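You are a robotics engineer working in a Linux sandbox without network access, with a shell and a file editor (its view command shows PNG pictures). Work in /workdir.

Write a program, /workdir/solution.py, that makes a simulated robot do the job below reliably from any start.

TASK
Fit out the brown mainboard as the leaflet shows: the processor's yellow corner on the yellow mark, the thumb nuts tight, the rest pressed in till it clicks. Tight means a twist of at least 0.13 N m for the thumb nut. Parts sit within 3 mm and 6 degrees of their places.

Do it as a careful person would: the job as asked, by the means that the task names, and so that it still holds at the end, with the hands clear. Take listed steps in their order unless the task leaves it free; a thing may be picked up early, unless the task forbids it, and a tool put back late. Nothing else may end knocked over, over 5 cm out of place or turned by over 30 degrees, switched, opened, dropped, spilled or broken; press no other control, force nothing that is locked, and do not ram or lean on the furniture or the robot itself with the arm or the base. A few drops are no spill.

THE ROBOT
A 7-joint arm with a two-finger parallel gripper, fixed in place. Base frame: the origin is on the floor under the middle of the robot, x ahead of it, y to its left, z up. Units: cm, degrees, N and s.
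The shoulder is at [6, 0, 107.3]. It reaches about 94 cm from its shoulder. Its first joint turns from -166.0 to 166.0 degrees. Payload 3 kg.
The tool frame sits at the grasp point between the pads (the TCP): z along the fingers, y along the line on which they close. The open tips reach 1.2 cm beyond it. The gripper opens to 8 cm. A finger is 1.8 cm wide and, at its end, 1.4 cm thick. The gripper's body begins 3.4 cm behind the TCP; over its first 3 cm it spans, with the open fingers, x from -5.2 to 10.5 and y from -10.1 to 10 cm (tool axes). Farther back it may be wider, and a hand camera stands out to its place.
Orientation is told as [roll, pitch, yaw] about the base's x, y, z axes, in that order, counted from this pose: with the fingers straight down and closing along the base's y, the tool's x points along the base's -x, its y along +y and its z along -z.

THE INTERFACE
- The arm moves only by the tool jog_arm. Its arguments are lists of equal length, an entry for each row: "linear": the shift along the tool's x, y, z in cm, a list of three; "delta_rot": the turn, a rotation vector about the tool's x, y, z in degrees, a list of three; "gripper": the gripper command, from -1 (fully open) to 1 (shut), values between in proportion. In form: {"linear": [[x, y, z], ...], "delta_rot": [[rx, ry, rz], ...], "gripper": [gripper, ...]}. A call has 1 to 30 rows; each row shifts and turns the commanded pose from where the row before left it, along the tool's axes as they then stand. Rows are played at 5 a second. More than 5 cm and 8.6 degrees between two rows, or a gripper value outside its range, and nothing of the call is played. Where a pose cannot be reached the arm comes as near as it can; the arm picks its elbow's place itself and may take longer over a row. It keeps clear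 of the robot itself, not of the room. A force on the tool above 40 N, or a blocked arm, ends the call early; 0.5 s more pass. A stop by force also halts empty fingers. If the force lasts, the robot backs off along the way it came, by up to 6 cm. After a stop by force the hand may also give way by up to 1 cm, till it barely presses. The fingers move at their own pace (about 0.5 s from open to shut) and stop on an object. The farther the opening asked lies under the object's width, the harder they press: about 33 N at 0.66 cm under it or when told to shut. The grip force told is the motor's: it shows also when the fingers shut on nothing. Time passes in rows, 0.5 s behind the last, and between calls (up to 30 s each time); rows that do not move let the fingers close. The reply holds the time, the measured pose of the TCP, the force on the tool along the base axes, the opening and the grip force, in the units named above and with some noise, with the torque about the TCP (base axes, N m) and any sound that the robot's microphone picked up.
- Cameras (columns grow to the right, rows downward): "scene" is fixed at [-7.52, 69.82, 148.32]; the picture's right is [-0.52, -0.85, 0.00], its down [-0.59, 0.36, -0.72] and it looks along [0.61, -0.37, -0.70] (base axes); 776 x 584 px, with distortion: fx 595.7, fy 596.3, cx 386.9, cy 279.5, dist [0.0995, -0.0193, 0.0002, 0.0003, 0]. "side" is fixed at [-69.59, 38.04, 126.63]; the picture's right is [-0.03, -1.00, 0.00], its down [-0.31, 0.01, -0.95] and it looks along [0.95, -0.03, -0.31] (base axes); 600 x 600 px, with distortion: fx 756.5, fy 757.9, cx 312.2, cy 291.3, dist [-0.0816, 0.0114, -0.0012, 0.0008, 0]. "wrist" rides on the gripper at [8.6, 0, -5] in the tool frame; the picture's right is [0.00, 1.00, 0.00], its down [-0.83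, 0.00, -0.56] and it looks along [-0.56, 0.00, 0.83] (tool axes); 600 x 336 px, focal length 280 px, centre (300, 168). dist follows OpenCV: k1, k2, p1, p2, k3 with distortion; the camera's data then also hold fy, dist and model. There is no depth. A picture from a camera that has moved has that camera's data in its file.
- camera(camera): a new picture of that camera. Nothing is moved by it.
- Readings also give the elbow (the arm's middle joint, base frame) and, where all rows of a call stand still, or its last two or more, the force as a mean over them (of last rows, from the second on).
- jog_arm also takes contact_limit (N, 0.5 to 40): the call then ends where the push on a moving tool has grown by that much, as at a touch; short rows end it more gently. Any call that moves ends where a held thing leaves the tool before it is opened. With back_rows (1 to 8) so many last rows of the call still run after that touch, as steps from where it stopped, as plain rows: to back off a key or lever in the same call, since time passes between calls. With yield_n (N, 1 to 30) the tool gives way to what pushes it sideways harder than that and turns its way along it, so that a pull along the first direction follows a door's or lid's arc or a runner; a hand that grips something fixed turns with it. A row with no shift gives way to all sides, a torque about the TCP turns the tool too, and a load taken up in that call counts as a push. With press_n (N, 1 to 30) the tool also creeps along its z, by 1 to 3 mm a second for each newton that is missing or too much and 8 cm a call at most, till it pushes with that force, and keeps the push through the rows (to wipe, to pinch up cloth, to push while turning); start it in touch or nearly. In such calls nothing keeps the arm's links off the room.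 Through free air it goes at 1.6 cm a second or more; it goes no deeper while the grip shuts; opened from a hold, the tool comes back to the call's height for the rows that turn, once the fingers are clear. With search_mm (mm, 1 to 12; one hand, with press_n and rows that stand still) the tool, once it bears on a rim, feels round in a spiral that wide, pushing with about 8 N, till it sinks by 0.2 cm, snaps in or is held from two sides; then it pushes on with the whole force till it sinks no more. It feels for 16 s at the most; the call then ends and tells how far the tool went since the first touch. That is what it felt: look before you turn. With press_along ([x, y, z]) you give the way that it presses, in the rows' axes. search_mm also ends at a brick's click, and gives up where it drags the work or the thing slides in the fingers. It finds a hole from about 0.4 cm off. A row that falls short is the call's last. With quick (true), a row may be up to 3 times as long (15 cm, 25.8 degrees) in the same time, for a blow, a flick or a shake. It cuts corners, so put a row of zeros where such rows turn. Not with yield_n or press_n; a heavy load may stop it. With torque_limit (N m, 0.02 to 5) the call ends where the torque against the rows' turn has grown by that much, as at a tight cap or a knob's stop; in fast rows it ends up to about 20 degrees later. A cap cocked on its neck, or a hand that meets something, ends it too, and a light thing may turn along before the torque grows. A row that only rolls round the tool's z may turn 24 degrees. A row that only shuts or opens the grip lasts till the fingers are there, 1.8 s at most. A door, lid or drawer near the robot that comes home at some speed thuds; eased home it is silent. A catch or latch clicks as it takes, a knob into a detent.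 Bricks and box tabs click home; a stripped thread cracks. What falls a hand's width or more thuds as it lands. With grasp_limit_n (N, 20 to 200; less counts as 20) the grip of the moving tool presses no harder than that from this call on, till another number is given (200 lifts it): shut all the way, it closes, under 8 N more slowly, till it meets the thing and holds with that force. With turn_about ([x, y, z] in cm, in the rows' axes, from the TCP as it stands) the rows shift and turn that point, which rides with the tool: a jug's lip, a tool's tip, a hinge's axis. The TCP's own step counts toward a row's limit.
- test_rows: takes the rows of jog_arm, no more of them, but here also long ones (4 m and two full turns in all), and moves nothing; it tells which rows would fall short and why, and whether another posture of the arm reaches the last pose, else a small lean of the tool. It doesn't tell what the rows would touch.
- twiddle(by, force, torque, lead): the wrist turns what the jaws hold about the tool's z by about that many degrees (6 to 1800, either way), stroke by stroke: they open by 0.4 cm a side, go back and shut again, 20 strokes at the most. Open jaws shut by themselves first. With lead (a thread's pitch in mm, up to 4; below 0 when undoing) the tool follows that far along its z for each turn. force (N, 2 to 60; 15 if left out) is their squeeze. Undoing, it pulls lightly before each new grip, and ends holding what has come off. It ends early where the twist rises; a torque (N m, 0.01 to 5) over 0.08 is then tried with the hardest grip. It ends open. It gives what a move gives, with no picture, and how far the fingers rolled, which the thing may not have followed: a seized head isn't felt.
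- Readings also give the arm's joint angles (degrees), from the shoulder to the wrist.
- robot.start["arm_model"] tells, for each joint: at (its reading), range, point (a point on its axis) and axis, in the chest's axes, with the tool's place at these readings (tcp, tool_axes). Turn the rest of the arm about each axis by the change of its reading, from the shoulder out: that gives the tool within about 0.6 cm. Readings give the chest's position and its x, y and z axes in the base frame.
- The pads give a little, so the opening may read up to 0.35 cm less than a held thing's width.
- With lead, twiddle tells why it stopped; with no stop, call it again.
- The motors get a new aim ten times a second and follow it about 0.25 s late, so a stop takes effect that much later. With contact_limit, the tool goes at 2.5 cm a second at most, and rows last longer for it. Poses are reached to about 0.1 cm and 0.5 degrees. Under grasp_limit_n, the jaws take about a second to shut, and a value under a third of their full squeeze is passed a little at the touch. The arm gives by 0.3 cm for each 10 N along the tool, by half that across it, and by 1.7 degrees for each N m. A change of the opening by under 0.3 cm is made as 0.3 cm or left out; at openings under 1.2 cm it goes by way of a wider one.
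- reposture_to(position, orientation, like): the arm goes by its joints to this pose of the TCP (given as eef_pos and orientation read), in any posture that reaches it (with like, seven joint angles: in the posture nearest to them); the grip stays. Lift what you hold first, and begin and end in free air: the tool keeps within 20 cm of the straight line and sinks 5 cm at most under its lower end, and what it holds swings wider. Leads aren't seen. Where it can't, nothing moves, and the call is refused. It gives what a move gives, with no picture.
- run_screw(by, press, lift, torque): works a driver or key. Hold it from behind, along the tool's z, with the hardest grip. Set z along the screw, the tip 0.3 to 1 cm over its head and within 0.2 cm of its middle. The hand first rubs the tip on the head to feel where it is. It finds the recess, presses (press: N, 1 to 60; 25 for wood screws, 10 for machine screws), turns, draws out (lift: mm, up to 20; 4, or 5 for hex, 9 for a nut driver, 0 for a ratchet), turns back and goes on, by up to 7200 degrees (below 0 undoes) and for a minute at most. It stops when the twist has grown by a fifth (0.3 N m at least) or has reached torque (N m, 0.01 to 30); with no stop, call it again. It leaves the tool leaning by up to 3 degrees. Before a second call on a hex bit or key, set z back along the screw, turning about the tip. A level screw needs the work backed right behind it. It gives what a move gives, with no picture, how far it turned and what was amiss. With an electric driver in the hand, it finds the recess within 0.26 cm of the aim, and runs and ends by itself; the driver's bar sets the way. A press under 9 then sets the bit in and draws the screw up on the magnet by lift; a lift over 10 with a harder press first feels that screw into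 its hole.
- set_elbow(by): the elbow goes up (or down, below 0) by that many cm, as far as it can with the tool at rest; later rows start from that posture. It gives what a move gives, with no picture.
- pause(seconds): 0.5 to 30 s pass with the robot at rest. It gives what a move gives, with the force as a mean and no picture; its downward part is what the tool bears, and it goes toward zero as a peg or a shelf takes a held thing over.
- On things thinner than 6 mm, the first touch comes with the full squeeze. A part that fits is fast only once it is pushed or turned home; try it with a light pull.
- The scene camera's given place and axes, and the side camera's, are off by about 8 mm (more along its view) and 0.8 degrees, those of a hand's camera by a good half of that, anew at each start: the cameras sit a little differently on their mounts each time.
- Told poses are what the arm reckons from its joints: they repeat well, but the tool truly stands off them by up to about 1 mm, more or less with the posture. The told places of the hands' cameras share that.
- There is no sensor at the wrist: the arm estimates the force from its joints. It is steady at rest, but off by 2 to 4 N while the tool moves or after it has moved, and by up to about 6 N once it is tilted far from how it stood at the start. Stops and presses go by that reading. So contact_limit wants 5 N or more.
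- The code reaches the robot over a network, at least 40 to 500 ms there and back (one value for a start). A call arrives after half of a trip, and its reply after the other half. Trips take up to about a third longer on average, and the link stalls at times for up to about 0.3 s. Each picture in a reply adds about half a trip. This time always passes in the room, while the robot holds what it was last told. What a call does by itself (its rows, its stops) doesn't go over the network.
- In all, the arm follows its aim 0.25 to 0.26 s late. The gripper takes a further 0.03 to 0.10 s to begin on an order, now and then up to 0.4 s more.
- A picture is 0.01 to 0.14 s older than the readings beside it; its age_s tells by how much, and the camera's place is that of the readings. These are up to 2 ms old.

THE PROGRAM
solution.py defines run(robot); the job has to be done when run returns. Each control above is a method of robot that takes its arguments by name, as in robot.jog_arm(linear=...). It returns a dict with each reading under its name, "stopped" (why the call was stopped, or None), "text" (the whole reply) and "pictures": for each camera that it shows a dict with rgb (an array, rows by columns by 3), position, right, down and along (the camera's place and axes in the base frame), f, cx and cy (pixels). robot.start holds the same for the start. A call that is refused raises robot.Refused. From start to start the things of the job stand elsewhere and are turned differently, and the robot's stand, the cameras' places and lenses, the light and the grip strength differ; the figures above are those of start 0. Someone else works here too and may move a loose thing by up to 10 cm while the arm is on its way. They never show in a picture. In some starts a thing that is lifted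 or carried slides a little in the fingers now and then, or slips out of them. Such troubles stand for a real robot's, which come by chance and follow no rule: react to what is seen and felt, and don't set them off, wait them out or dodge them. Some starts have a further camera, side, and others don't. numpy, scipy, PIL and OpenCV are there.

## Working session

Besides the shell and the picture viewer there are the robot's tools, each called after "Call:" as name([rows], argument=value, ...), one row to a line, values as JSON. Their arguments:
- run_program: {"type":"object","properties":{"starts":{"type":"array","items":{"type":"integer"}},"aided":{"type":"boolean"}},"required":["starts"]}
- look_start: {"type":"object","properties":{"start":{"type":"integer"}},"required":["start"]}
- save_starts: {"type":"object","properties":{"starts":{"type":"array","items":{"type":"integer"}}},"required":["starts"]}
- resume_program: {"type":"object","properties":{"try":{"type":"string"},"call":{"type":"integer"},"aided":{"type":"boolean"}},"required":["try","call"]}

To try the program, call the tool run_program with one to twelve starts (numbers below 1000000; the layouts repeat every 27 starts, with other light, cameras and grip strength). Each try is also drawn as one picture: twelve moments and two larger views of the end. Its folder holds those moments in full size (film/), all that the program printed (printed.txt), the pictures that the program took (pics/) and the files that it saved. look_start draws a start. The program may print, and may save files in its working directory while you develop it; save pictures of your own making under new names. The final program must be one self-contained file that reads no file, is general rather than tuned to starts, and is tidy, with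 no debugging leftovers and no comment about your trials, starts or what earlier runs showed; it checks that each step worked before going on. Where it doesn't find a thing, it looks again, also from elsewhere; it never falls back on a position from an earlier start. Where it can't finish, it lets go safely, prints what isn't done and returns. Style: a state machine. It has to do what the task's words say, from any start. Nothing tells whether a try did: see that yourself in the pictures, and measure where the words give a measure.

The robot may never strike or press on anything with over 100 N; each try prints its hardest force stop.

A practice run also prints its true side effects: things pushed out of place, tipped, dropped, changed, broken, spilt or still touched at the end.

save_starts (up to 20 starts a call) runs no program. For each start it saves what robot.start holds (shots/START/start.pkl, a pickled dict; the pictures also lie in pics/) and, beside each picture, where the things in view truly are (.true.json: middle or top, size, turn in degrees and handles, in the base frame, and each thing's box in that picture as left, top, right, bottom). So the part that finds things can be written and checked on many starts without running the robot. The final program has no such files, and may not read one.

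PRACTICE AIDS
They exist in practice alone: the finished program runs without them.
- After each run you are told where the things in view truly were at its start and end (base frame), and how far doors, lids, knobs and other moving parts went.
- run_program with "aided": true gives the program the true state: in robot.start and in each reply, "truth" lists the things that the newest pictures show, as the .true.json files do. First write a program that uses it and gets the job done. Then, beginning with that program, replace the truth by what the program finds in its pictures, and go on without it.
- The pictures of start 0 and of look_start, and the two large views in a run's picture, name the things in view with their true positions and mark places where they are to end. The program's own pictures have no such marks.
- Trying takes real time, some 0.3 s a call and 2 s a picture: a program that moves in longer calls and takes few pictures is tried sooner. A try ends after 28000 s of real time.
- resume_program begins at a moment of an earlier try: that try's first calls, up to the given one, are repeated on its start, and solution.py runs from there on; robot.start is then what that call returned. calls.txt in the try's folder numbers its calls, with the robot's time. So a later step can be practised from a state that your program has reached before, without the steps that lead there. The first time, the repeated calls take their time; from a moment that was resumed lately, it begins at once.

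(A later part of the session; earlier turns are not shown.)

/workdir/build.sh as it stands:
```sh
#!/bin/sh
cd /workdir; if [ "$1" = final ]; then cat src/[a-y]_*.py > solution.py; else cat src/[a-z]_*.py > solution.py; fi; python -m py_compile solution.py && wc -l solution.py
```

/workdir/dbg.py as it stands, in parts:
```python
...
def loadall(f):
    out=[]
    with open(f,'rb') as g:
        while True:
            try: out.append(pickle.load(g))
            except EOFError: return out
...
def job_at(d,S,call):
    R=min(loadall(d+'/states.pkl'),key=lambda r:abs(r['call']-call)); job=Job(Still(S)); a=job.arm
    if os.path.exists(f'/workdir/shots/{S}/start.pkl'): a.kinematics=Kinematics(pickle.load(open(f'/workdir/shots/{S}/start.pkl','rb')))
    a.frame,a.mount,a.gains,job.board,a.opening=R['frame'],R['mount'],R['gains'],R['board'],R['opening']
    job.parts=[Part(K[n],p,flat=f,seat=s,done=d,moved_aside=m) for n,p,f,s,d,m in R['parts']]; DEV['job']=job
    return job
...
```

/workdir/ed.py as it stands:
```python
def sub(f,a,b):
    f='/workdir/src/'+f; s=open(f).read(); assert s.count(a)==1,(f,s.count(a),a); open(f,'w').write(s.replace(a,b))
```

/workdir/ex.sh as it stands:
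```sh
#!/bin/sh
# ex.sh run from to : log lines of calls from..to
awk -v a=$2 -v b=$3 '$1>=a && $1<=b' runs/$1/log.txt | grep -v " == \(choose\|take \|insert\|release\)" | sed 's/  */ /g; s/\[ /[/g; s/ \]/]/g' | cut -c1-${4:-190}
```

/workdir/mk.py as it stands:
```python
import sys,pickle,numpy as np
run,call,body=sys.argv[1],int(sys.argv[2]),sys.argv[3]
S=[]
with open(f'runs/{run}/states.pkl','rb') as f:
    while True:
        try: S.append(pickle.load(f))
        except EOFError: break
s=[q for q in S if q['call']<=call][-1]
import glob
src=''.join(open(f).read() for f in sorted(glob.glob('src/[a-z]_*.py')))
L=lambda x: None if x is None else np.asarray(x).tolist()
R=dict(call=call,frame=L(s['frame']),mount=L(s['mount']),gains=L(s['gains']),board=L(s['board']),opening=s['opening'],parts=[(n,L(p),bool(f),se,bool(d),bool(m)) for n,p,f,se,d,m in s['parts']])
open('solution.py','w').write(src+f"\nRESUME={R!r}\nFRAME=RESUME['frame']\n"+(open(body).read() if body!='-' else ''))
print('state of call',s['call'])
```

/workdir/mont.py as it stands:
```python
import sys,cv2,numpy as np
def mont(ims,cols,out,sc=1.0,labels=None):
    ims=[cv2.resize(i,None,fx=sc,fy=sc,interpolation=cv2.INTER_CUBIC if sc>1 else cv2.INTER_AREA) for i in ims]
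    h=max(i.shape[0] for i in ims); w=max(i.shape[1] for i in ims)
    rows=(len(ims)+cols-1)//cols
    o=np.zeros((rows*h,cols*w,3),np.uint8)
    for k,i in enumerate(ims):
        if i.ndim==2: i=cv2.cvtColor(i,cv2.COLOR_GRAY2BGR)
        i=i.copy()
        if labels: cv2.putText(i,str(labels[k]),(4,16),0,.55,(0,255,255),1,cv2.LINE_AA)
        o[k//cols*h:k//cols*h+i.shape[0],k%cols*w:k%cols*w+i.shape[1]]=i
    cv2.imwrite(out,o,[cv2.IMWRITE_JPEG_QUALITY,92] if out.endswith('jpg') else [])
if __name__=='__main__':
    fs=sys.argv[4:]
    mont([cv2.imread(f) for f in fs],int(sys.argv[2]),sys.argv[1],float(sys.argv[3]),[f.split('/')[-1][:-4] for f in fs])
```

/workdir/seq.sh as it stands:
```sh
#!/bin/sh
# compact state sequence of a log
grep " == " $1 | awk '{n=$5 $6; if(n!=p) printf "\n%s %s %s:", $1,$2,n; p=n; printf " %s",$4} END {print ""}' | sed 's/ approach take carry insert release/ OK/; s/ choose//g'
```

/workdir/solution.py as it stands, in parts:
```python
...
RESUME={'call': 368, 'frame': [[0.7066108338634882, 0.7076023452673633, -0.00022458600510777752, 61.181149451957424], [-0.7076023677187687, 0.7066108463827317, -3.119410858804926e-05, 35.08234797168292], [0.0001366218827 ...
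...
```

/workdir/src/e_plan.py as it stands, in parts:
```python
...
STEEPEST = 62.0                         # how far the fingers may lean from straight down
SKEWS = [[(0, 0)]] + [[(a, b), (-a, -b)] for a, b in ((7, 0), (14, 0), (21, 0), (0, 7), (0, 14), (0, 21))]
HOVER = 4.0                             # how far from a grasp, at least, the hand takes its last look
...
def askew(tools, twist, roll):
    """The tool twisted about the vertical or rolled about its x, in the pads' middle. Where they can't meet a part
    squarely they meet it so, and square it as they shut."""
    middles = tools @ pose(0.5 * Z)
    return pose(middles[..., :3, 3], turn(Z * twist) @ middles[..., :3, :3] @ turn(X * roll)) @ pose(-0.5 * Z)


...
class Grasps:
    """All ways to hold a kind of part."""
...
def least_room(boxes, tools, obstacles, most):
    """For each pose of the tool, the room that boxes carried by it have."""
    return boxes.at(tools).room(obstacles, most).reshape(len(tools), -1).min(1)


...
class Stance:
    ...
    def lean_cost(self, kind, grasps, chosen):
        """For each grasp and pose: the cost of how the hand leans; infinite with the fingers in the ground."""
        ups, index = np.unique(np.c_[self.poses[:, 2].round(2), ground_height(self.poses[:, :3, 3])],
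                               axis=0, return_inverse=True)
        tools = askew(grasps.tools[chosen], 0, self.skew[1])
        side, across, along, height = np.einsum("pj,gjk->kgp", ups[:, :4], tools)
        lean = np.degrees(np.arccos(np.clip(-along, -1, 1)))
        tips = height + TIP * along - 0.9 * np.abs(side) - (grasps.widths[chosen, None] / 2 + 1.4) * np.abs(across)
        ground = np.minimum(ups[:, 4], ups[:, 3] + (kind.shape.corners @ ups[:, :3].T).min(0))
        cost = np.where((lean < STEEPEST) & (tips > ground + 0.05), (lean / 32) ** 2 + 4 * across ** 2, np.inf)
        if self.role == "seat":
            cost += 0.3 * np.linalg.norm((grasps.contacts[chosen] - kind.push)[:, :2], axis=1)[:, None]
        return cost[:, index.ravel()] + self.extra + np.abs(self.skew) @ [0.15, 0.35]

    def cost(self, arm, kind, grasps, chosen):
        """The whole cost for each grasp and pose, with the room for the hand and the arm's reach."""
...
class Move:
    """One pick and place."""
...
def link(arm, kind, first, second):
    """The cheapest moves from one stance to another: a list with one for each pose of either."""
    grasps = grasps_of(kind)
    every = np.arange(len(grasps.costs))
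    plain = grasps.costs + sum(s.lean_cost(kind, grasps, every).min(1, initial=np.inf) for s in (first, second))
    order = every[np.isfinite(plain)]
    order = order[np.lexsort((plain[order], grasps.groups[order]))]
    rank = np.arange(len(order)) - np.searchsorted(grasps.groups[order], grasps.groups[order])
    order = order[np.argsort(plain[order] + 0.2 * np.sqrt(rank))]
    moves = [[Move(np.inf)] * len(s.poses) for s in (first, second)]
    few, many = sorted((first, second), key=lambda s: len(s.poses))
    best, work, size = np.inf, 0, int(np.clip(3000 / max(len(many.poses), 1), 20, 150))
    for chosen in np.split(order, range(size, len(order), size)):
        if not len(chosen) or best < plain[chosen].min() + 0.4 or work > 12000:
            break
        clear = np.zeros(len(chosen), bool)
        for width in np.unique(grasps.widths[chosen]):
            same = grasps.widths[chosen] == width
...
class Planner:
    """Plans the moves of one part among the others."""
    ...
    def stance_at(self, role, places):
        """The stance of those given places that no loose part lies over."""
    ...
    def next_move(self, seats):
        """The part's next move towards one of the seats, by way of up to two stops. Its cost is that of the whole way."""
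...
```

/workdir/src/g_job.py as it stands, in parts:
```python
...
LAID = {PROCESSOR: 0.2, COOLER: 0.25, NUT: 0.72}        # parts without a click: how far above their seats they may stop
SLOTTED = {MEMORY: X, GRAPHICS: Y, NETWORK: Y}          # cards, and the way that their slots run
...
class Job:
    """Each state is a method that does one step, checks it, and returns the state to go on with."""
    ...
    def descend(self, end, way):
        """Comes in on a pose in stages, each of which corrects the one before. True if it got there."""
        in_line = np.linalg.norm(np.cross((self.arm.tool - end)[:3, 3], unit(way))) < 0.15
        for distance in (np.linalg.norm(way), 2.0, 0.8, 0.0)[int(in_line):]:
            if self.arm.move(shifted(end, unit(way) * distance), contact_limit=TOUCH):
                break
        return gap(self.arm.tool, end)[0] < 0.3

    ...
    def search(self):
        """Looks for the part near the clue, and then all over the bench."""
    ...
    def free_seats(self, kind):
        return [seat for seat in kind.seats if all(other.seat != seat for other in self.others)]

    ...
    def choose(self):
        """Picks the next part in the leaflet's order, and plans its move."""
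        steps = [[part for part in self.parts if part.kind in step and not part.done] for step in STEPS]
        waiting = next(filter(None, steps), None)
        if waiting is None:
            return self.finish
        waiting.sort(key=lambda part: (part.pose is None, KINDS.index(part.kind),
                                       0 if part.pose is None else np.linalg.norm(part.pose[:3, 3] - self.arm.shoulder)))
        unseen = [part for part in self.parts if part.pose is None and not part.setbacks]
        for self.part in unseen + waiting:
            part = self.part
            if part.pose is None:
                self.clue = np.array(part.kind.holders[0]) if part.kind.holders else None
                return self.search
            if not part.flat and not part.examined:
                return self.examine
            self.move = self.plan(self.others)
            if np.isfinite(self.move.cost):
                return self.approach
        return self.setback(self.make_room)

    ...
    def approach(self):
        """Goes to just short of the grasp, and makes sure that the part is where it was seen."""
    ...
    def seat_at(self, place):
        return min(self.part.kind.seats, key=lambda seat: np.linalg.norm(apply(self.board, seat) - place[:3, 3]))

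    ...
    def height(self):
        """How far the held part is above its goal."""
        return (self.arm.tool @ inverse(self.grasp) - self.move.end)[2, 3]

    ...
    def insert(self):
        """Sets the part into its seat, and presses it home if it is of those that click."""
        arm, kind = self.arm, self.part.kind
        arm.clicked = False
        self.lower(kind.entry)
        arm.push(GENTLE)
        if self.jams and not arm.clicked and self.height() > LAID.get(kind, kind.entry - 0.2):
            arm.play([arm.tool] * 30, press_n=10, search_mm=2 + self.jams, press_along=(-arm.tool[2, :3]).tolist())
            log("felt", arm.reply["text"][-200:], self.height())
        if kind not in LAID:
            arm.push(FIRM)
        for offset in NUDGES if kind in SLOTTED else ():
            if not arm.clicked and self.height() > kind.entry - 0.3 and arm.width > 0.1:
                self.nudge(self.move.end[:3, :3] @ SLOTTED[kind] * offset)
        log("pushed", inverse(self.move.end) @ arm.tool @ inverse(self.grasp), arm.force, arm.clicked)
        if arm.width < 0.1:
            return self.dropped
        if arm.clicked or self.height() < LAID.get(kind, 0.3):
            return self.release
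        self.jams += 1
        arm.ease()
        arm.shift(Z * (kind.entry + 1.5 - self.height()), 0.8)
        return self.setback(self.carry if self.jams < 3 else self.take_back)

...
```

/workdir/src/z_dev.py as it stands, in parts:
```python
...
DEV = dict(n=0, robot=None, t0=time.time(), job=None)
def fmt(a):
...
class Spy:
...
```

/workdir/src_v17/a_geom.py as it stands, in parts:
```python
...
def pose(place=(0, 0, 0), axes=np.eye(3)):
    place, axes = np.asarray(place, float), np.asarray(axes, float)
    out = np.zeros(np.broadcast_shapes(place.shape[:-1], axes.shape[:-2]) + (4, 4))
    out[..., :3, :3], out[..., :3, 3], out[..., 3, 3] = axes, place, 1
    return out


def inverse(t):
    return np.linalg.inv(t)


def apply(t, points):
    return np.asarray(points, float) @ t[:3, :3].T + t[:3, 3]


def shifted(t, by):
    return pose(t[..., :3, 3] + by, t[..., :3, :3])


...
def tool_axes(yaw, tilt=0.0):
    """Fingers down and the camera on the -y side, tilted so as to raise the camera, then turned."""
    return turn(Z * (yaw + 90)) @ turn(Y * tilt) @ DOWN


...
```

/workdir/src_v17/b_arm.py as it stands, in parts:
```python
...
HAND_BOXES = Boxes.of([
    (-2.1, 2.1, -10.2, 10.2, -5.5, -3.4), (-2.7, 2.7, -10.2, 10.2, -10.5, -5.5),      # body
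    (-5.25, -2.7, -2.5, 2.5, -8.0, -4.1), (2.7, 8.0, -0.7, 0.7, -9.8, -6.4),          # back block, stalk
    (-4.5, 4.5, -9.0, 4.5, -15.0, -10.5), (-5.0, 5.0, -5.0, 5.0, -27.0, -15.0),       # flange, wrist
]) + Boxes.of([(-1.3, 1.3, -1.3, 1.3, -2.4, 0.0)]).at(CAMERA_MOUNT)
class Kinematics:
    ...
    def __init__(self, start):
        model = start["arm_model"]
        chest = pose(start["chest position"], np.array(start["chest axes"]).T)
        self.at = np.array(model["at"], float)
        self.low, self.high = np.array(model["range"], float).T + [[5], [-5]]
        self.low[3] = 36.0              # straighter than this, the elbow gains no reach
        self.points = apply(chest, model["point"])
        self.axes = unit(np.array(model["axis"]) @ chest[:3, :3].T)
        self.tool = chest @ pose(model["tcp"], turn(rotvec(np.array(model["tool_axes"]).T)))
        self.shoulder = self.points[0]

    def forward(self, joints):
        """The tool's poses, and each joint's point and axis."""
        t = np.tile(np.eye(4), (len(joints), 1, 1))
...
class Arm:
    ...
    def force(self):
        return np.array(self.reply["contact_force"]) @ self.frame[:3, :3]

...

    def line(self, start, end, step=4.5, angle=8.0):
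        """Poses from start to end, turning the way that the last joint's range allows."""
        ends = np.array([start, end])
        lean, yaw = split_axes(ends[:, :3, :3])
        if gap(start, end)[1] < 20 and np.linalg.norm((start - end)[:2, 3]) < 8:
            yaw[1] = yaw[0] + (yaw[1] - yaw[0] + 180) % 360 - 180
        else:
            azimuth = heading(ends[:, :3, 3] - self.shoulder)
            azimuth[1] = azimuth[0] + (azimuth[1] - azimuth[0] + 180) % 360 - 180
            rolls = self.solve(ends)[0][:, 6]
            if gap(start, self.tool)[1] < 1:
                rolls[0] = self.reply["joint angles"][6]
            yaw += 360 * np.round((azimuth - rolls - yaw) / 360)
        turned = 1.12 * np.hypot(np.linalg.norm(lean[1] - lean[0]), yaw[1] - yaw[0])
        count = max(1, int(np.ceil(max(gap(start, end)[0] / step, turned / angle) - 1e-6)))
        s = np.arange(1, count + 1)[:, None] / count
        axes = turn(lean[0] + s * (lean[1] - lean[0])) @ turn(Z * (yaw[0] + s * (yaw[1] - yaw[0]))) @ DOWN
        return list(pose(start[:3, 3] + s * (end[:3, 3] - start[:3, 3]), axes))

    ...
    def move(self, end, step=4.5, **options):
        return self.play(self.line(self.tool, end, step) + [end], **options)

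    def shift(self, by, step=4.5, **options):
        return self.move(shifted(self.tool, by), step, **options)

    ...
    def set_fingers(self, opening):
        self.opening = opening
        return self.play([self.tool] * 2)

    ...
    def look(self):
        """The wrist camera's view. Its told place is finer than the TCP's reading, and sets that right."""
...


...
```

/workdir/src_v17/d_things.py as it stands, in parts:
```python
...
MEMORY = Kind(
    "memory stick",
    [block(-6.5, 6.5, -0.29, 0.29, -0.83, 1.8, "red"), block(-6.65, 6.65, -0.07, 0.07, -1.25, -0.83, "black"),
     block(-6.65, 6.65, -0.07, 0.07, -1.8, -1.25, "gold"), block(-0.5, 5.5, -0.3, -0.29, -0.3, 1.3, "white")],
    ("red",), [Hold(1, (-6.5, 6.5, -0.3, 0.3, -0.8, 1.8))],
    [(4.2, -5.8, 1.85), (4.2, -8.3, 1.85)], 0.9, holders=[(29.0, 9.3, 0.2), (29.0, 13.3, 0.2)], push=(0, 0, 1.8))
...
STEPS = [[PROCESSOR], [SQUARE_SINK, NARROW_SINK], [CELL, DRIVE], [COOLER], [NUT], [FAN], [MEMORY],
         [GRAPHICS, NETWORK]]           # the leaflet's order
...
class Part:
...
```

Call:
resume_program(try="017_start47", call=368)

```text
start 47: the program ran to its end; ended at 1716 s after 243 calls; force stops 0; side effects: none; picture: runs/023_start47/film.png
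truly, at the start (base frame, cm): processor middle [67.2, 15.6, 74.4], turned -45.0 degrees; finned cooler middle [76.4, 19.8, 75.0], turned -45.0 degrees; thumb nut middle [79.9, 6.6, 75.3], turned -135.0 degrees; thumb nut middle [70.3, 5.8, 75.3], turned -10.0 degrees; thumb nut middle [75.4, 4.9, 75.3], turned -124.0 degrees; thumb nut middle [75.7, -1.3, 75.3], turned -32.0 degrees; orange fan middle [85.0, 14.1, 74.1], turned -32.0 degrees; memory stick middle [88.2, 21.1, 75.2], turned -45.0 degrees; memory stick middle [91.1, 23.9, 75.2], turned -45.0 degrees; graphics card middle [47.4, 49.9, 76.8], turned -45.0 degrees; network card middle [32.8, 43.7, 74.1], turned 168.0 degrees; blue drive middle [35.9, 63.1, 74.0], turned -179.0 degrees; square heat sink middle [41.7, 51.9, 74.1], turned -168.0 degrees; narrow heat sink middle [25.8, 53.0, 74.4], turned -81.0 degrees; coin cell middle [37.8, 44.2, 74.4], turned -45.0 degrees; brown mainboard middle [61.2, 35.0, 75.7], turned -45.0 degrees
truly, at the end (base frame, cm): processor middle [66.1, 32.8, 75.5], turned -45.0 degrees; finned cooler middle [66.2, 32.9, 77.3], turned -46.0 degrees; thumb nut middle [71.7, 32.8, 78.1], turned 157.0 degrees; thumb nut middle [66.2, 38.3, 78.1], turned -9.0 degrees; thumb nut middle [66.1, 27.3, 78.1], turned -114.0 degrees; thumb nut middle [60.6, 32.9, 78.1], turned -54.0 degrees; orange fan middle [66.2, 32.9, 79.0], turned -46.0 degrees; memory stick middle [59.9, 27.8, 76.8], turned -45.0 degrees; memory stick middle [91.1, 23.9, 75.2], turned -45.0 degrees; graphics card middle [47.5, 50.0, 76.8], turned -45.0 degrees; network card middle [32.9, 43.8, 74.1], turned 167.0 degrees; blue drive middle [61.5, 38.7, 75.6], turned -45.0 degrees; square heat sink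 middle [49.8, 36.0, 75.7], turned 135.0 degrees; narrow heat sink middle [70.4, 28.6, 76.0], turned 135.0 degrees; coin cell middle [52.4, 32.5, 76.0], turned -45.0 degrees; computer mouse middle [96.4, 38.6, 74.1], turned -49.0 degrees
Not done: memory stick, graphics card, network card
real 2690 setbacks [('memory stick', 8), ('memory stick', 3)]
```

```bash
cd /workdir; sh seq.sh runs/023_start47/log.txt; sh ex.sh 023_start47 368 520 190 | grep -v "board \[\|hover\|sight" | head -60
```

```text
368 t0 memorystick: approach take lift carry insert carry insert carry insert take_back carry set_down refind_board approach take lift carry insert release press approach take lift dropped search approach take lift dropped search approach take lift dropped search approach take lift dropped search approach take lift dropped search approach take lift dropped search approach take lift dropped search approach take lift dropped give_up
368 t0 plan memory stick cost 5.0 skew (0, 0) w 0.6 at [-4.49 0. 1.61] lean 30 yaw 90 -> seat [4.2 -8.3 1.8] lean 30 yaw 90
368 t0 == approach memory stick
374 t947 shut 0.54 0.60 [-0.07 -1.34 1.7] [0.05 -0.04 0.02]r[-0. -0.2 -0.1]
374 t947 == lift memory stick
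375 t950 lifted [-0.02 -0.01 0.]r[0.1 0. -0.] [1.27 -0.28 -0.6] 0.50
375 t950 == carry memory stick
377 t954 #2 in hand [sup 0.75 n 84 at [4.15 -8.32 4.15]] d [-0.05 0.02 -0.13]r[-0. 0. -0.] 0 0.75 0.50
382 t962 lowered [-0.16 0.03 0.54]r[0. -0.1 -0.3] [2.9 0.78 2.2] False
389 t971 pushed [-0.13 0.1 0.39]r[0.1 0.4 0.1] [0.08 -3.6 28.8] False
394 t978 == carry memory stick
396 t979 #4 in hand [sup 0.86 n 84 at [4.24 -8.29 4.3]] d [0.01 0.02 0.03]r[-0. -0. 0.1] 0 0.86 0.50
401 t987 lowered [-0.17 0.02 0.53]r[0.1 -0.2 0.1] [-0.71 2.97 2.2] False
409 t997 pushed [-0.18 0.13 0.39]r[0. 0.3 0.2] [-0.63 -2.61 29.9] False
413 t1002 == carry memory stick
415 t1004 #6 in hand [sup 0.83 n 82 at [4.24 -8.3 4.39]] d [0.05 0. 0.12]r[-0. -0. 0.] 0 0.83 0.50
418 t1009 lowered [-0.09 -0.01 1.1]r[-0.2 0.1 -0.2] [-0.14 0.28 -0.2] False
425 t1033 felt t the tool's z of: [170.0, -160.0] | the tool went since the first touch: [-0.11, 0.01, -0.12] | chest position: [-0.0, 0.01, 107.29] | chest axes: [[1.0, 0.0, 0.0001], [0.0, 
429 t1038 pushed [-0.19 0.17 0.5]r[0.5 0. 1.7] [1.49 -1.9 28.1] False
433 t1044 == take_back memory stick
433 t1044 == carry memory stick
435 t1048 #8 in hand [sup 0.71 n 82 at [28.94 9.38 1.72]] d [-0.03 -0.01 -0.06]r[0. 0. -0.] 0 0.71 0.50
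435 t1048 == set_down memory stick
439 t1054 lowered [-0.01 0.07 0.56]r[0.1 0.1 -0.] [0.35 -0.64 3.5] False
442 t1057 == refind_board memory stick
446 t1065 plan memory stick cost 5.2 skew (0, 0) w 0.6 at [-4.49 0. 1.61] lean 30 yaw 90 -> seat [4.2 -6. 1.8] lean 30 yaw 90
446 t1065 == approach memory stick
452 t1085 shut 0.54 0.60 [-0.42 -0.57 -0.7] [-0.06 -0.02 -0.01]r[0.1 -0.3 -0.1]
452 t1085 == lift memory stick
453 t1088 lifted [0.02 -0.06 0.06]r[0. 0. -0.] [0.99 0.57 -0.2] 0.54
453 t1088 == carry memory stick
455 t1092 #10 in hand [sup 0.79 n 82 at [4.26 -5.9 4.3]] d [0.02 0.02 0.04]r[-0. 0. 0.1] 0 0.79 0.54
460 t1099 lowered [0.02 -0.01 0.55]r[-0.1 -0.5 -0.1] [1.27 0.57 2.] False
466 t1107 pushed [-0.1 0.06 -0.01]r[-0.3 -0.3 -0.1] [-3.81 -7.35 31.9] False
470 t1112 #13 sits [sup 0.88 n 113 at [4.09 -5.99 1.9]] d [-0.11 -0.01 0.07]r[-0. 0.4 -0.1]
470 t1112 == press memory stick
475 t1122 pressed [0.01 -0.11 0.12]r[0.3 0. 0.2] [1.63 -0.35 8.7] True
477 t1125 plan memory stick cost 11.2 skew (21, 0) w 0.6 at [-5.22 0. 2.1] lean 38 yaw 111 -> seat [4.2 -8.5 1.8] lean 38 yaw 90
477 t1125 == approach memory stick
483 t1158 shut 1.15 0.60 [1.48 6.15 -0.8] [-0.06 -0.01 -0.04]r[-1.3 0.5 1.9]
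483 t1158 == lift memory stick
484 t1160 !! stopped in row 6: the held thing left the tool; the commanded pose is now the measured one
484 t1160 lifted [-0.64 -0.02 0.87]r[0.9 0. -1.4] [0.85 -0.57 -0.3] 0.00
484 t1160 == dropped memory stick
484 t1160 == search memory stick
495 t1191 plan memory stick cost 11.2 skew (21, 0) w 0.6 at [-5.22 0. 2.1] lean 38 yaw 111 -> seat [4.2 -8.5 1.8] lean 38 yaw 90
495 t1191 == approach memory stick
501 t1234 shut 1.19 0.60 [0.84 5.23 0.7] [-0.03 0. -0.01]r[-0.9 0.1 1.7]
501 t1234 == lift memory stick
502 t1236 !! stopped in row 6: the held thing left the tool; the commanded pose is now the measured one
502 t1236 lifted [-0.48 0.04 0.75]r[1. 0.2 -1.7] [0.78 -0.21 0.1] 0.00
502 t1236 == dropped memory stick
502 t1236 == search memory stick
513 t1267 plan memory stick cost 11.3 skew (21, 0) w 0.6 at [-5.22 0. 2.1] lean 37 yaw 111 -> seat [4.2 -8.5 1.8] lean 38 yaw 90
513 t1267 == approach memory stick
519 t1311 shut 1.19 0.60 [-0.29 3.68 0.7] [-0.05 0.07 -0.01]r[-0.9 -0.1 1.9]
519 t1311 == lift memory stick
520 t1313 !! stopped in row 7: the held thing left the tool; the commanded pose is now the measured one
520 t1313 lifted [-0.46 -0.08 0.64]r[1.2 0.2 -1.5] [0.71 0.99 0.9] 0.00
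520 t1313 == dropped memory stick
520 t1313 == search memory stick
```

```bash
cd /workdir; sed -n '476,478p' runs/023_start47/calls.txt; python - <<'E'
from dbg import *
R=loadall('runs/023_start47/states.pkl')[0]; F=R['frame']
import re
for l in open('runs/023_start47/replies.txt'):
    c=int(l.split()[0])
    if 378<=c<=389 or 456<=c<=466:
        g=lambda k: np.array(eval(re.search(k+r': (\[[^\]]*\])',l)[1]))
        print(c,apply(inverse(F),g('eef_pos')),g('contact_force')@F[:3,:3],(re.search(r'stopped[^|]*',l) or [''])[0][:110])
j=job_at('runs/023_start47',20,477); k=j.arm.kinematics
q=np.array([[0,30,0,a,0,50,0.] for a in (20,27,36,45)]); T,P,A=k.forward(q)
print(np.linalg.norm(P[:,5]-P[:,1],axis=1), apply(inverse(T[0]),P[0,5]), apply(inverse(T[0]),P[0,4]), k.points[0],k.points[1])
E
```

```text
476 1123.5 s jog_arm
477 1124.8 s jog_arm
478 1149.6 s jog_arm
378 [-0.11 -8.29  5.34] [-0.71 -0.    0.  ] 
379 [-0.04 -8.39  4.96] [2.05 0.07 2.4 ] 
380 [-0.03 -8.31  4.78] [1.7  0.14 4.4 ] 
381 [-0.13 -8.3   4.49] [ 3.25 -0.56  9.1 ] 
382 [-0.27 -8.3   4.14] [2.9  0.78 2.2 ] stopped in row 5: the force on the tool changed by as much as was asked; the commanded pose now lies on the ro
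383 [-0.26 -8.32  4.13] [ 1.84 -0.99  5.1 ] 
384 [-0.25 -8.3   4.08] [ 1.84 -2.4  10.  ] 
385 [-0.25 -8.29  4.08] [ 0.15 -2.83 15.3 ] 
386 [-0.25 -8.3   4.06] [ 2.34 -0.49 16.8 ] 
387 [-0.24 -8.28  4.04] [ 1.42 -3.95 26.9 ] 
388 [-0.23 -8.28  4.04] [-0.06 -3.32 26.6 ] 
389 [-0.23 -8.27  4.03] [ 0.08 -3.6  28.8 ] 
456 [-0.22 -6.04  5.01] [ 0.99 -0.14  0.6 ] 
457 [-0.3  -6.03  4.68] [ 0.28 -0.28  0.8 ] 
458 [-0.32 -6.01  4.4 ] [ 0.   -0.42  0.2 ] 
459 [-0.3  -6.03  4.1 ] [1.91 1.35 1.6 ] 
460 [-0.3  -6.02  3.84] [1.27 0.57 2.  ] stopped in row 4: the force on the tool changed by as much as was asked; the commanded pose now lies on the ro
461 [-0.28 -6.01  3.89] [0.78 0.07 3.3 ] 
462 [-0.26 -5.97  3.91] [ 0.43 -0.56  6.  ] 
463 [-0.28 -5.96  3.74] [ 0.5  -0.21  7.6 ] 
464 [-0.33 -5.96  3.62] [1.13 0.85 8.9 ] 
465 [-0.39 -5.94  3.44] [-1.27 -1.55 12.3 ] 
466 [-0.41 -5.95  3.3 ] [-3.81 -7.35 31.9 ] 
[71.82 71.94 71.71 71.04] [  8.79  -0.01 -20.71] [  8.79  -0.01 -20.71] [  6.02   0.01 107.3 ] [  6.02   0.01 107.3 ]
```

```bash
cd /workdir; python - <<'E'
from ed import sub
sub('b_arm.py','''        self.shoulder = self.points[0]
''','''        self.shoulder = self.points[0]
        self.wrist = apply(inverse(self.tool), self.points[5])      # in the tool's frame
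        self.span = np.linalg.norm(self.forward(self.low[None])[1][0, 5] - self.shoulder)
''')
sub('b_arm.py','''    def line(self, start''','''    def spare_reach(self, tools):
        """How much farther from the shoulder the wrist could be at these poses."""
        wrist, to_shoulder = self.kinematics.wrist, self.shoulder - tools[..., :3, 3]
        along = np.sum(to_shoulder * tools[..., :3, 2], -1)
        beside = np.sqrt(np.sum(to_shoulder ** 2, -1) - along ** 2)
        return self.kinematics.span - np.hypot(along - wrist[2], beside - np.hypot(*wrist[:2]))

    def line(self, start''')
sub('e_plan.py','''((7, 0), (14, 0), (21, 0), (0, 7), (0, 14), (0, 21))]''','''((7, 0), (14, 0), (0, 7), (22, 0), (0, 14), (32, 0), (0, 21))]''')
sub('e_plan.py','''        return cost[:, index.ravel()] + self.extra + np.abs(self.skew) @ [0.15, 0.35]
''','''        off_middle = np.linalg.norm(grasps.contacts[chosen], axis=1)
        cost += (np.abs(self.skew) @ [0.03, 0.15] * (1 + grasps.costs[chosen] + 0.6 * off_middle))[:, None]
        return cost[:, index.ravel()] + self.extra
''')
sub('e_plan.py','''    order = every[np.isfinite(plain)]
''','''    order = every[np.isfinite(plain)]
    if first.role == "start":
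        tools = askew((first.poses[:, None] @ grasps.tools[order]).reshape(-1, 4, 4), *first.skew)
        order = order[(arm.spare_reach(tools) > 0).reshape(len(first.poses), -1).any(0)]
''')
sub('g_job.py','''        if arm.clicked or self.height() < LAID.get(kind, 0.3):
            return self.release
''','''        if arm.clicked or self.height() < LAID.get(kind, 0.55 if kind in SLOTTED else 0.3) or self.jams and not kind.rests:
            return self.release
''')
E
./build.sh; cat > t40.py <<'E'
from dbg import *
import time
for d,S,call in (('017_start47',20,368),('017_start52',25,314),('017_start72',18,325),('016_start51',24,457),('016_start40',13,325)):
    j=job_at('runs/'+d,S,call)
    mem=sorted([p for p in j.parts if p.kind is MEMORY],key=lambda p:p.pose[1,3])
    print(d,j.arm.shoulder,j.arm.kinematics.span)
    for k,p in enumerate(mem):
        j.part=p; t=time.time()
        m=Planner(j.arm,p,j.others,j.board).next_move(j.free_seats(p.kind))
        print('  ',k,fmt(m),'spare %.2f'%j.arm.spare_reach(m.tool),round(time.time()-t),'s')
        p.seat=j.seat_at(m.end); p.pose=j.board@pose(p.seat); p.done=True
E
OMP_NUM_THREADS=1 python t40.py
```

```text
2169 solution.py
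017_start47 [-14.16 -63.81  32.27] 71.71230925602761
   0 cost 5.0 skew (0, 0) w 0.6 at [-4.49  0.    1.61] lean 30 yaw 90 -> seat [ 4.2 -8.3  1.8] lean 30 yaw 90 spare 0.57 1 s
   1 cost 10.6 skew (32, 0) w 0.6 at [-3.75  0.    1.91] lean 38 yaw 122 -> seat [ 4.2 -5.8  1.8] lean 38 yaw 90 spare 1.20 2 s
017_start52 [ -9.22 -63.82  32.26] 71.70116548262249
   0 cost 2.7 skew (0, 0) w 0.6 at [-2.87  0.    1.43] lean 23 yaw 90 -> seat [ 4.2 -8.3  1.8] lean 23 yaw 90 spare 1.14 0 s
   1 cost 7.4 skew (22, 0) w 0.6 at [-3.32  0.    1.81] lean 30 yaw 112 -> seat [ 4.2 -5.8  1.8] lean 30 yaw 90 spare 0.98 2 s
017_start72 [-19.27 -58.79  32.22] 71.7056187544708
   0 cost 2.5 skew (0, 0) w 0.6 at [-2.87  0.    1.43] lean 23 yaw 90 -> seat [ 4.4 -8.3  1.8] lean 23 yaw 90 spare 1.40 0 s
   1 cost 6.9 skew (14, 0) w 0.6 at [-3.32  0.    1.81] lean 30 yaw 104 -> seat [ 4.4 -5.8  1.8] lean 30 yaw 90 spare 0.72 2 s
016_start51 [ -9.25 -63.69  32.24] 71.69621769999982
   0 cost 2.5 skew (0, 0) w 0.6 at [-1.71  0.    1.63] lean 23 yaw 90 -> seat [ 4.2 -8.3  1.8] lean 23 yaw 90 spare 0.88 0 s
   1 cost 7.3 skew (22, 0) w 0.6 at [-3.32  0.    1.81] lean 30 yaw 112 -> seat [ 4.2 -5.8  1.8] lean 30 yaw 90 spare 1.08 2 s
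016_start40 [  0.93 -63.76  32.31] 71.70679561820106
   0 cost 0.4 skew (0, 0) w 0.6 at [-0.09  0.    1.18] lean 8 yaw 90 -> seat [ 4.2 -8.3  1.8] lean 8 yaw 90 spare 2.26 0 s
   1 cost 4.3 skew (0, 0) w 0.6 at [-4.21  0.    1.67] lean 23 yaw 90 -> seat [ 4.2 -5.8  1.8] lean 23 yaw 90 spare 0.76 0 s
```

```bash
cd /workdir; cat > t41.py <<'E'
from dbg import *
j=job_at('runs/023_start47',20,477)
p=[p for p in j.parts if p.kind is MEMORY and not p.done][0]; j.part=p
P=Planner(j.arm,p,j.others,j.board); start=P.stance_at('start',[p.pose]); goal=P.stance_at('seat',[j.board@pose(s) for s in j.free_seats(MEMORY)])
for z in (1.5,1.8):
  for lean in (30,38,45,52):
    row=[]
    for x in (-4.7,-4,-3,-2,-1,0):
        g=pose([x,0,z],tool_axes(90,lean)); G=Grasps(g[None],np.array([.6]),np.zeros(1),np.array([[x,0,1.]]),np.zeros(1))
        tw=next((t for t in range(0,60) if j.arm.spare_reach(askew(p.pose@g,t,0))>0.35),None)
        start.skew=(tw or 0,0)
        own=least_room(HAND_BOXES,g[None],MEMORY.body,1)[0]
        row.append(f"x{x}: tw {tw} {start.cost(j.arm,MEMORY,G,np.arange(1))[0,0]:.0f}/{goal.cost(j.arm,MEMORY,G,np.arange(1))[0,0]:.0f}/{own:.1f}")
    print(z,lean,' | '.join(row))
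E
OMP_NUM_THREADS=1 python t41.py
```

```text
1.5 30 x-4.7: tw 30 inf/inf/1.0 | x-4: tw 34 7/inf/1.0 | x-3: tw 42 6/inf/1.0 | x-2: tw 59 7/inf/1.0 | x-1: tw None inf/inf/1.0 | x0: tw None inf/inf/0.6
1.5 38 x-4.7: tw 20 inf/inf/1.0 | x-4: tw 23 6/inf/1.0 | x-3: tw 26 6/inf/1.0 | x-2: tw 31 6/inf/1.0 | x-1: tw 38 6/inf/0.5 | x0: tw 52 6/inf/-0.1
1.5 45 x-4.7: tw 16 inf/inf/1.0 | x-4: tw 18 6/inf/1.0 | x-3: tw 21 6/inf/0.7 | x-2: tw 24 6/inf/0.6 | x-1: tw 29 7/inf/-0.0 | x0: tw 35 7/inf/-0.7
1.5 52 x-4.7: tw 14 inf/inf/1.0 | x-4: tw 15 inf/inf/1.0 | x-3: tw 18 7/inf/0.5 | x-2: tw 21 inf/inf/0.1 | x-1: tw 24 inf/inf/-0.4 | x0: tw 29 inf/inf/-1.2
1.8 30 x-4.7: tw 29 inf/inf/1.0 | x-4: tw 33 6/inf/1.0 | x-3: tw 40 6/inf/1.0 | x-2: tw 53 7/inf/1.0 | x-1: tw None inf/inf/1.0 | x0: tw None inf/3/0.9
1.8 38 x-4.7: tw 20 6/inf/1.0 | x-4: tw 22 6/inf/1.0 | x-3: tw 26 6/inf/1.0 | x-2: tw 30 6/inf/1.0 | x-1: tw 37 5/inf/0.7 | x0: tw 48 6/inf/0.1
1.8 45 x-4.7: tw 16 7/inf/1.0 | x-4: tw 17 6/inf/1.0 | x-3: tw 20 6/inf/0.9 | x-2: tw 24 6/inf/0.9 | x-1: tw 28 6/inf/0.2 | x0: tw 34 6/inf/-0.5
1.8 52 x-4.7: tw 13 inf/inf/1.0 | x-4: tw 15 7/inf/1.0 | x-3: tw 17 7/inf/0.6 | x-2: tw 20 7/inf/0.4 | x-1: tw 23 inf/inf/-0.2 | x0: tw 28 inf/inf/-1.0
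```

```bash
cd /workdir; python - <<'E'
from ed import sub
sub('g_job.py','''0 if part.pose is None else np.linalg.norm(part.pose[:3, 3] - self.arm.shoulder)))''','''0 if part.pose is None else -np.linalg.norm(part.pose[:3, 3] - self.arm.shoulder)))''')
E
./build.sh; sed -i 's/key=lambda p:p.pose\[1,3\])/key=lambda p:-p.pose[1,3])/' t40.py; OMP_NUM_THREADS=1 python t40.py; cat > t41.py <<'E'
from dbg import *
j=job_at('runs/017_start47',20,368)
p=max([p for p in j.parts if p.kind is MEMORY],key=lambda p:p.pose[1,3]); j.part=p
P=Planner(j.arm,p,j.others,j.board); start=P.stance_at('start',[p.pose]); goal=P.stance_at('seat',[j.board@pose(s) for s in j.free_seats(MEMORY)])
for z in (1.5,):
  for lean in (38,45,52):
    row=[]
    for x in (-4.7,-4,-3,-2,-1,0):
        g=pose([x,0,z],tool_axes(90,lean)); G=Grasps(g[None],np.array([.6]),np.zeros(1),np.array([[x,0,1.]]),np.zeros(1))
        tw=next((t for t in range(0,60) if j.arm.spare_reach(askew(p.pose@g,t,0))>0.35),None)
        start.skew=(tw or 0,0)
        own=least_room(HAND_BOXES,g[None],MEMORY.body,1)[0]
        row.append(f"x{x}: tw {tw} {start.cost(j.arm,MEMORY,G,np.arange(1))[0,0]:.0f}/{goal.cost(j.arm,MEMORY,G,np.arange(1))[0].round()}")
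    print(z,lean,' | '.join(row))
E
OMP_NUM_THREADS=1 python t41.py
```

```text
2169 solution.py
017_start47 [-14.16 -63.81  32.27] 71.71230925602761
   0 cost 10.3 skew (32, 0) w 0.6 at [-2.5   0.    2.02] lean 38 yaw 122 -> seat [ 4.2 -8.3  1.8] lean 38 yaw 90 spare 0.72 1 s
   1 cost 5.9 skew (0, 0) w 0.6 at [-4.67  0.    1.92] lean 30 yaw 90 -> seat [ 4.2 -5.8  1.8] lean 30 yaw 90 spare 0.69 0 s
017_start52 [ -9.22 -63.82  32.26] 71.70116548262249
   0 cost 6.6 skew (22, 0) w 0.6 at [-1.97  0.    1.69] lean 30 yaw 112 -> seat [ 4.2 -8.3  1.8] lean 30 yaw 90 spare 0.48 2 s
   1 cost 3.3 skew (0, 0) w 0.6 at [-3.93  0.    1.64] lean 15 yaw 90 -> seat [ 4.2 -5.8  1.8] lean 15 yaw 90 spare 0.87 0 s
017_start72 [-19.27 -58.79  32.22] 71.7056187544708
   0 cost 5.9 skew (14, 0) w 0.6 at [-3.2  0.   1.6] lean 30 yaw 104 -> seat [ 4.4 -8.3  1.8] lean 30 yaw 90 spare 0.62 1 s
   1 cost 3.2 skew (0, 0) w 0.6 at [-3.93  0.    1.64] lean 15 yaw 90 -> seat [ 4.4 -5.8  1.8] lean 15 yaw 90 spare 1.00 0 s
016_start51 [ -9.25 -63.69  32.24] 71.69621769999982
   0 cost 6.3 skew (22, 0) w 0.6 at [-1.97  0.    1.69] lean 30 yaw 112 -> seat [ 4.2 -8.3  1.8] lean 30 yaw 90 spare 0.58 2 s
   1 cost 3.1 skew (0, 0) w 0.6 at [-3.93  0.    1.64] lean 15 yaw 90 -> seat [ 4.2 -5.8  1.8] lean 15 yaw 90 spare 1.00 0 s
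016_start40 [  0.93 -63.76  32.31] 71.70679561820106
   0 cost 3.7 skew (0, 0) w 0.6 at [-4.21  0.    1.67] lean 23 yaw 90 -> seat [ 4.2 -8.3  1.8] lean 23 yaw 90 spare 0.76 1 s
   1 cost 0.8 skew (0, 0) w 0.6 at [-0.12  0.    1.42] lean 8 yaw 90 -> seat [ 4.2 -5.8  1.8] lean 8 yaw 90 spare 2.31 0 s
1.5 38 x-4.7: tw 20 inf/[3. 3.] | x-4: tw 23 inf/[3. 3.] | x-3: tw 26 inf/[inf  2.] | x-2: tw 31 inf/[inf  2.] | x-1: tw 38 inf/[inf  3.] | x0: tw 52 inf/[inf inf]
1.5 45 x-4.7: tw 16 inf/[4. 4.] | x-4: tw 18 inf/[3. 3.] | x-3: tw 21 inf/[inf  3.] | x-2: tw 24 inf/[inf  3.] | x-1: tw 29 inf/[inf inf] | x0: tw 35 inf/[inf inf]
1.5 52 x-4.7: tw 14 inf/[inf inf] | x-4: tw 15 inf/[4. 4.] | x-3: tw 18 inf/[inf inf] | x-2: tw 21 inf/[inf inf] | x-1: tw 24 inf/[inf inf] | x0: tw 29 inf/[inf inf]
```

```bash
cd /workdir; cat > x3.py <<'E'

def run(robot):
    DEV['robot']=Spy(robot); DEV['job']=j=Job(DEV['robot']); arm=j.arm
    R=RESUME; K={k.name:k for st in STEPS for k in st}; A=lambda x:None if x is None else np.array(x)
    arm.frame,arm.mount,arm.gains,j.board=A(R['frame']),A(R['mount']),A(R['gains']),A(R['board'])
    j.parts=[Part(K[n],A(p),flat=f,seat=s,done=d,moved_aside=m) for n,p,f,s,d,m in R['parts']]
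    p=j.part=max([p for p in j.parts if p.kind is MEMORY],key=lambda p:p.pose[1,3])
    for x,z,lean,tw in VARIANTS:
        g=pose([x,0,z],tool_axes(90,lean))
        j.grasp=None; j.move=m=Move(1,g,0.6,p.pose,j.board@pose(MEMORY.seats[1]),'seat',(tw,0))
        nxt=j.approach()
        if nxt!=j.take: print('approach failed',x,z,lean,tw); continue
        ok=j.descend(m.tool,j.way); arm.set_fingers(0.0)
        print((x,z,lean,tw),ok,'width',arm.width,'off',fmt(inverse(m.tool)@arm.tool),arm.force.round())
        t0=arm.tool; out=[]
        for h in np.arange(0.3,3.1,0.3):
            arm.move(shifted(t0,Z*h)); out.append(f"{(arm.tool-t0)[2,3]:.1f}:{arm.width:.2f}/{arm.force[2]:.0f}")
            if arm.width<0.1: break
        print('   ',' '.join(out))
        arm.look()
        if arm.width>0.1: return
        arm.set_fingers(2.5); arm.shift(j.way)
VARIANTS=[(-2.5,2.02,38,31),(-2.3,1.8,38,31),(-2.3,1.85,45,25),(-3.5,1.85,50,18),(-1.2,1.8,38,37)]
E
python mk.py 017_start47 368 x3.py
```

```text
state of call 368
```

Call:
resume_program(try="017_start47", call=368)

```text
start 47: the program ran to its end; ended at 977 s after 28 calls; force stops 0; side effects: mb ram1 is still touched; picture: runs/024_start47/film.png
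truly, at the start (base frame, cm): processor middle [67.2, 15.6, 74.4], turned -45.0 degrees; finned cooler middle [76.4, 19.8, 75.0], turned -45.0 degrees; thumb nut middle [79.9, 6.6, 75.3], turned -135.0 degrees; thumb nut middle [70.3, 5.8, 75.3], turned -10.0 degrees; thumb nut middle [75.4, 4.9, 75.3], turned -124.0 degrees; thumb nut middle [75.7, -1.3, 75.3], turned -32.0 degrees; orange fan middle [85.0, 14.1, 74.1], turned -32.0 degrees; memory stick middle [88.2, 21.1, 75.2], turned -45.0 degrees; memory stick middle [91.1, 23.9, 75.2], turned -45.0 degrees; graphics card middle [47.4, 49.9, 76.8], turned -45.0 degrees; network card middle [32.8, 43.7, 74.1], turned 168.0 degrees; blue drive middle [35.9, 63.1, 74.0], turned -179.0 degrees; square heat sink middle [41.7, 51.9, 74.1], turned -168.0 degrees; narrow heat sink middle [25.8, 53.0, 74.4], turned -81.0 degrees; coin cell middle [37.8, 44.2, 74.4], turned -45.0 degrees; brown mainboard middle [61.2, 35.0, 75.7], turned -45.0 degrees
truly, at the end (base frame, cm): processor middle [66.2, 32.8, 75.5], turned -45.0 degrees; finned cooler middle [66.3, 32.8, 77.3], turned -46.0 degrees; thumb nut middle [66.3, 38.3, 78.1], turned -9.0 degrees; thumb nut middle [66.2, 27.3, 78.1], turned -114.0 degrees; thumb nut middle [60.8, 32.8, 78.1], turned -54.0 degrees; orange fan middle [66.3, 32.8, 79.0], turned -46.0 degrees; memory stick middle [88.1, 20.9, 75.2], turned -45.0 degrees; memory stick middle [91.8, 25.6, 77.3], turned -14.0 degrees; graphics card middle [47.4, 49.9, 76.8], turned -45.0 degrees; network card middle [32.9, 43.8, 74.1], turned 167.0 degrees; blue drive middle [61.6, 38.6, 75.6], turned -45.0 degrees; square heat sink middle [49.9, 36.0, 75.7], turned 135.0 degrees; narrow heat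 sink middle [70.5, 28.5, 76.0], turned 135.0 degrees; coin cell middle [52.6, 32.5, 76.0], turned -45.0 degrees; computer mouse middle [96.4, 38.6, 74.1], turned -49.0 degrees; brown mainboard middle [61.2, 34.8, 75.7], turned -45.0 degrees
(-2.5, 2.02, 38, 31) True width 1.66 off [-0.06 -0.08 -0.11]r[-1.1 -0.1  1.8] [-1.  7.  1.]
    0.1:1.66/-3 1.2:0.00/2
(-2.3, 1.8, 38, 31) True width 1.84 off [-0.06 -0.08 -0.05]r[-1.2 -0.1  1.6] [ 2.  8. -0.]
    0.0:1.84/-5 0.1:1.80/-11 0.2:1.80/-19 2.7:1.22/1 1.7:1.22/5 1.8:1.22/4 2.0:1.19/2 2.4:1.15/2 2.6:1.15/0 3.0:1.15/0
```

```bash
cd /workdir; ls runs/024_start47/pics/*.png; rm -f view/m.jpg; python mont.py view/m.jpg 2 1.0 $(ls runs/024_start47/pics/*wrist.png | tail -2)
```

```text
runs/024_start47/pics/420_wrist.png
runs/024_start47/pics/427_wrist.png
runs/024_start47/pics/431_wrist.png
runs/024_start47/pics/446_wrist.png
```

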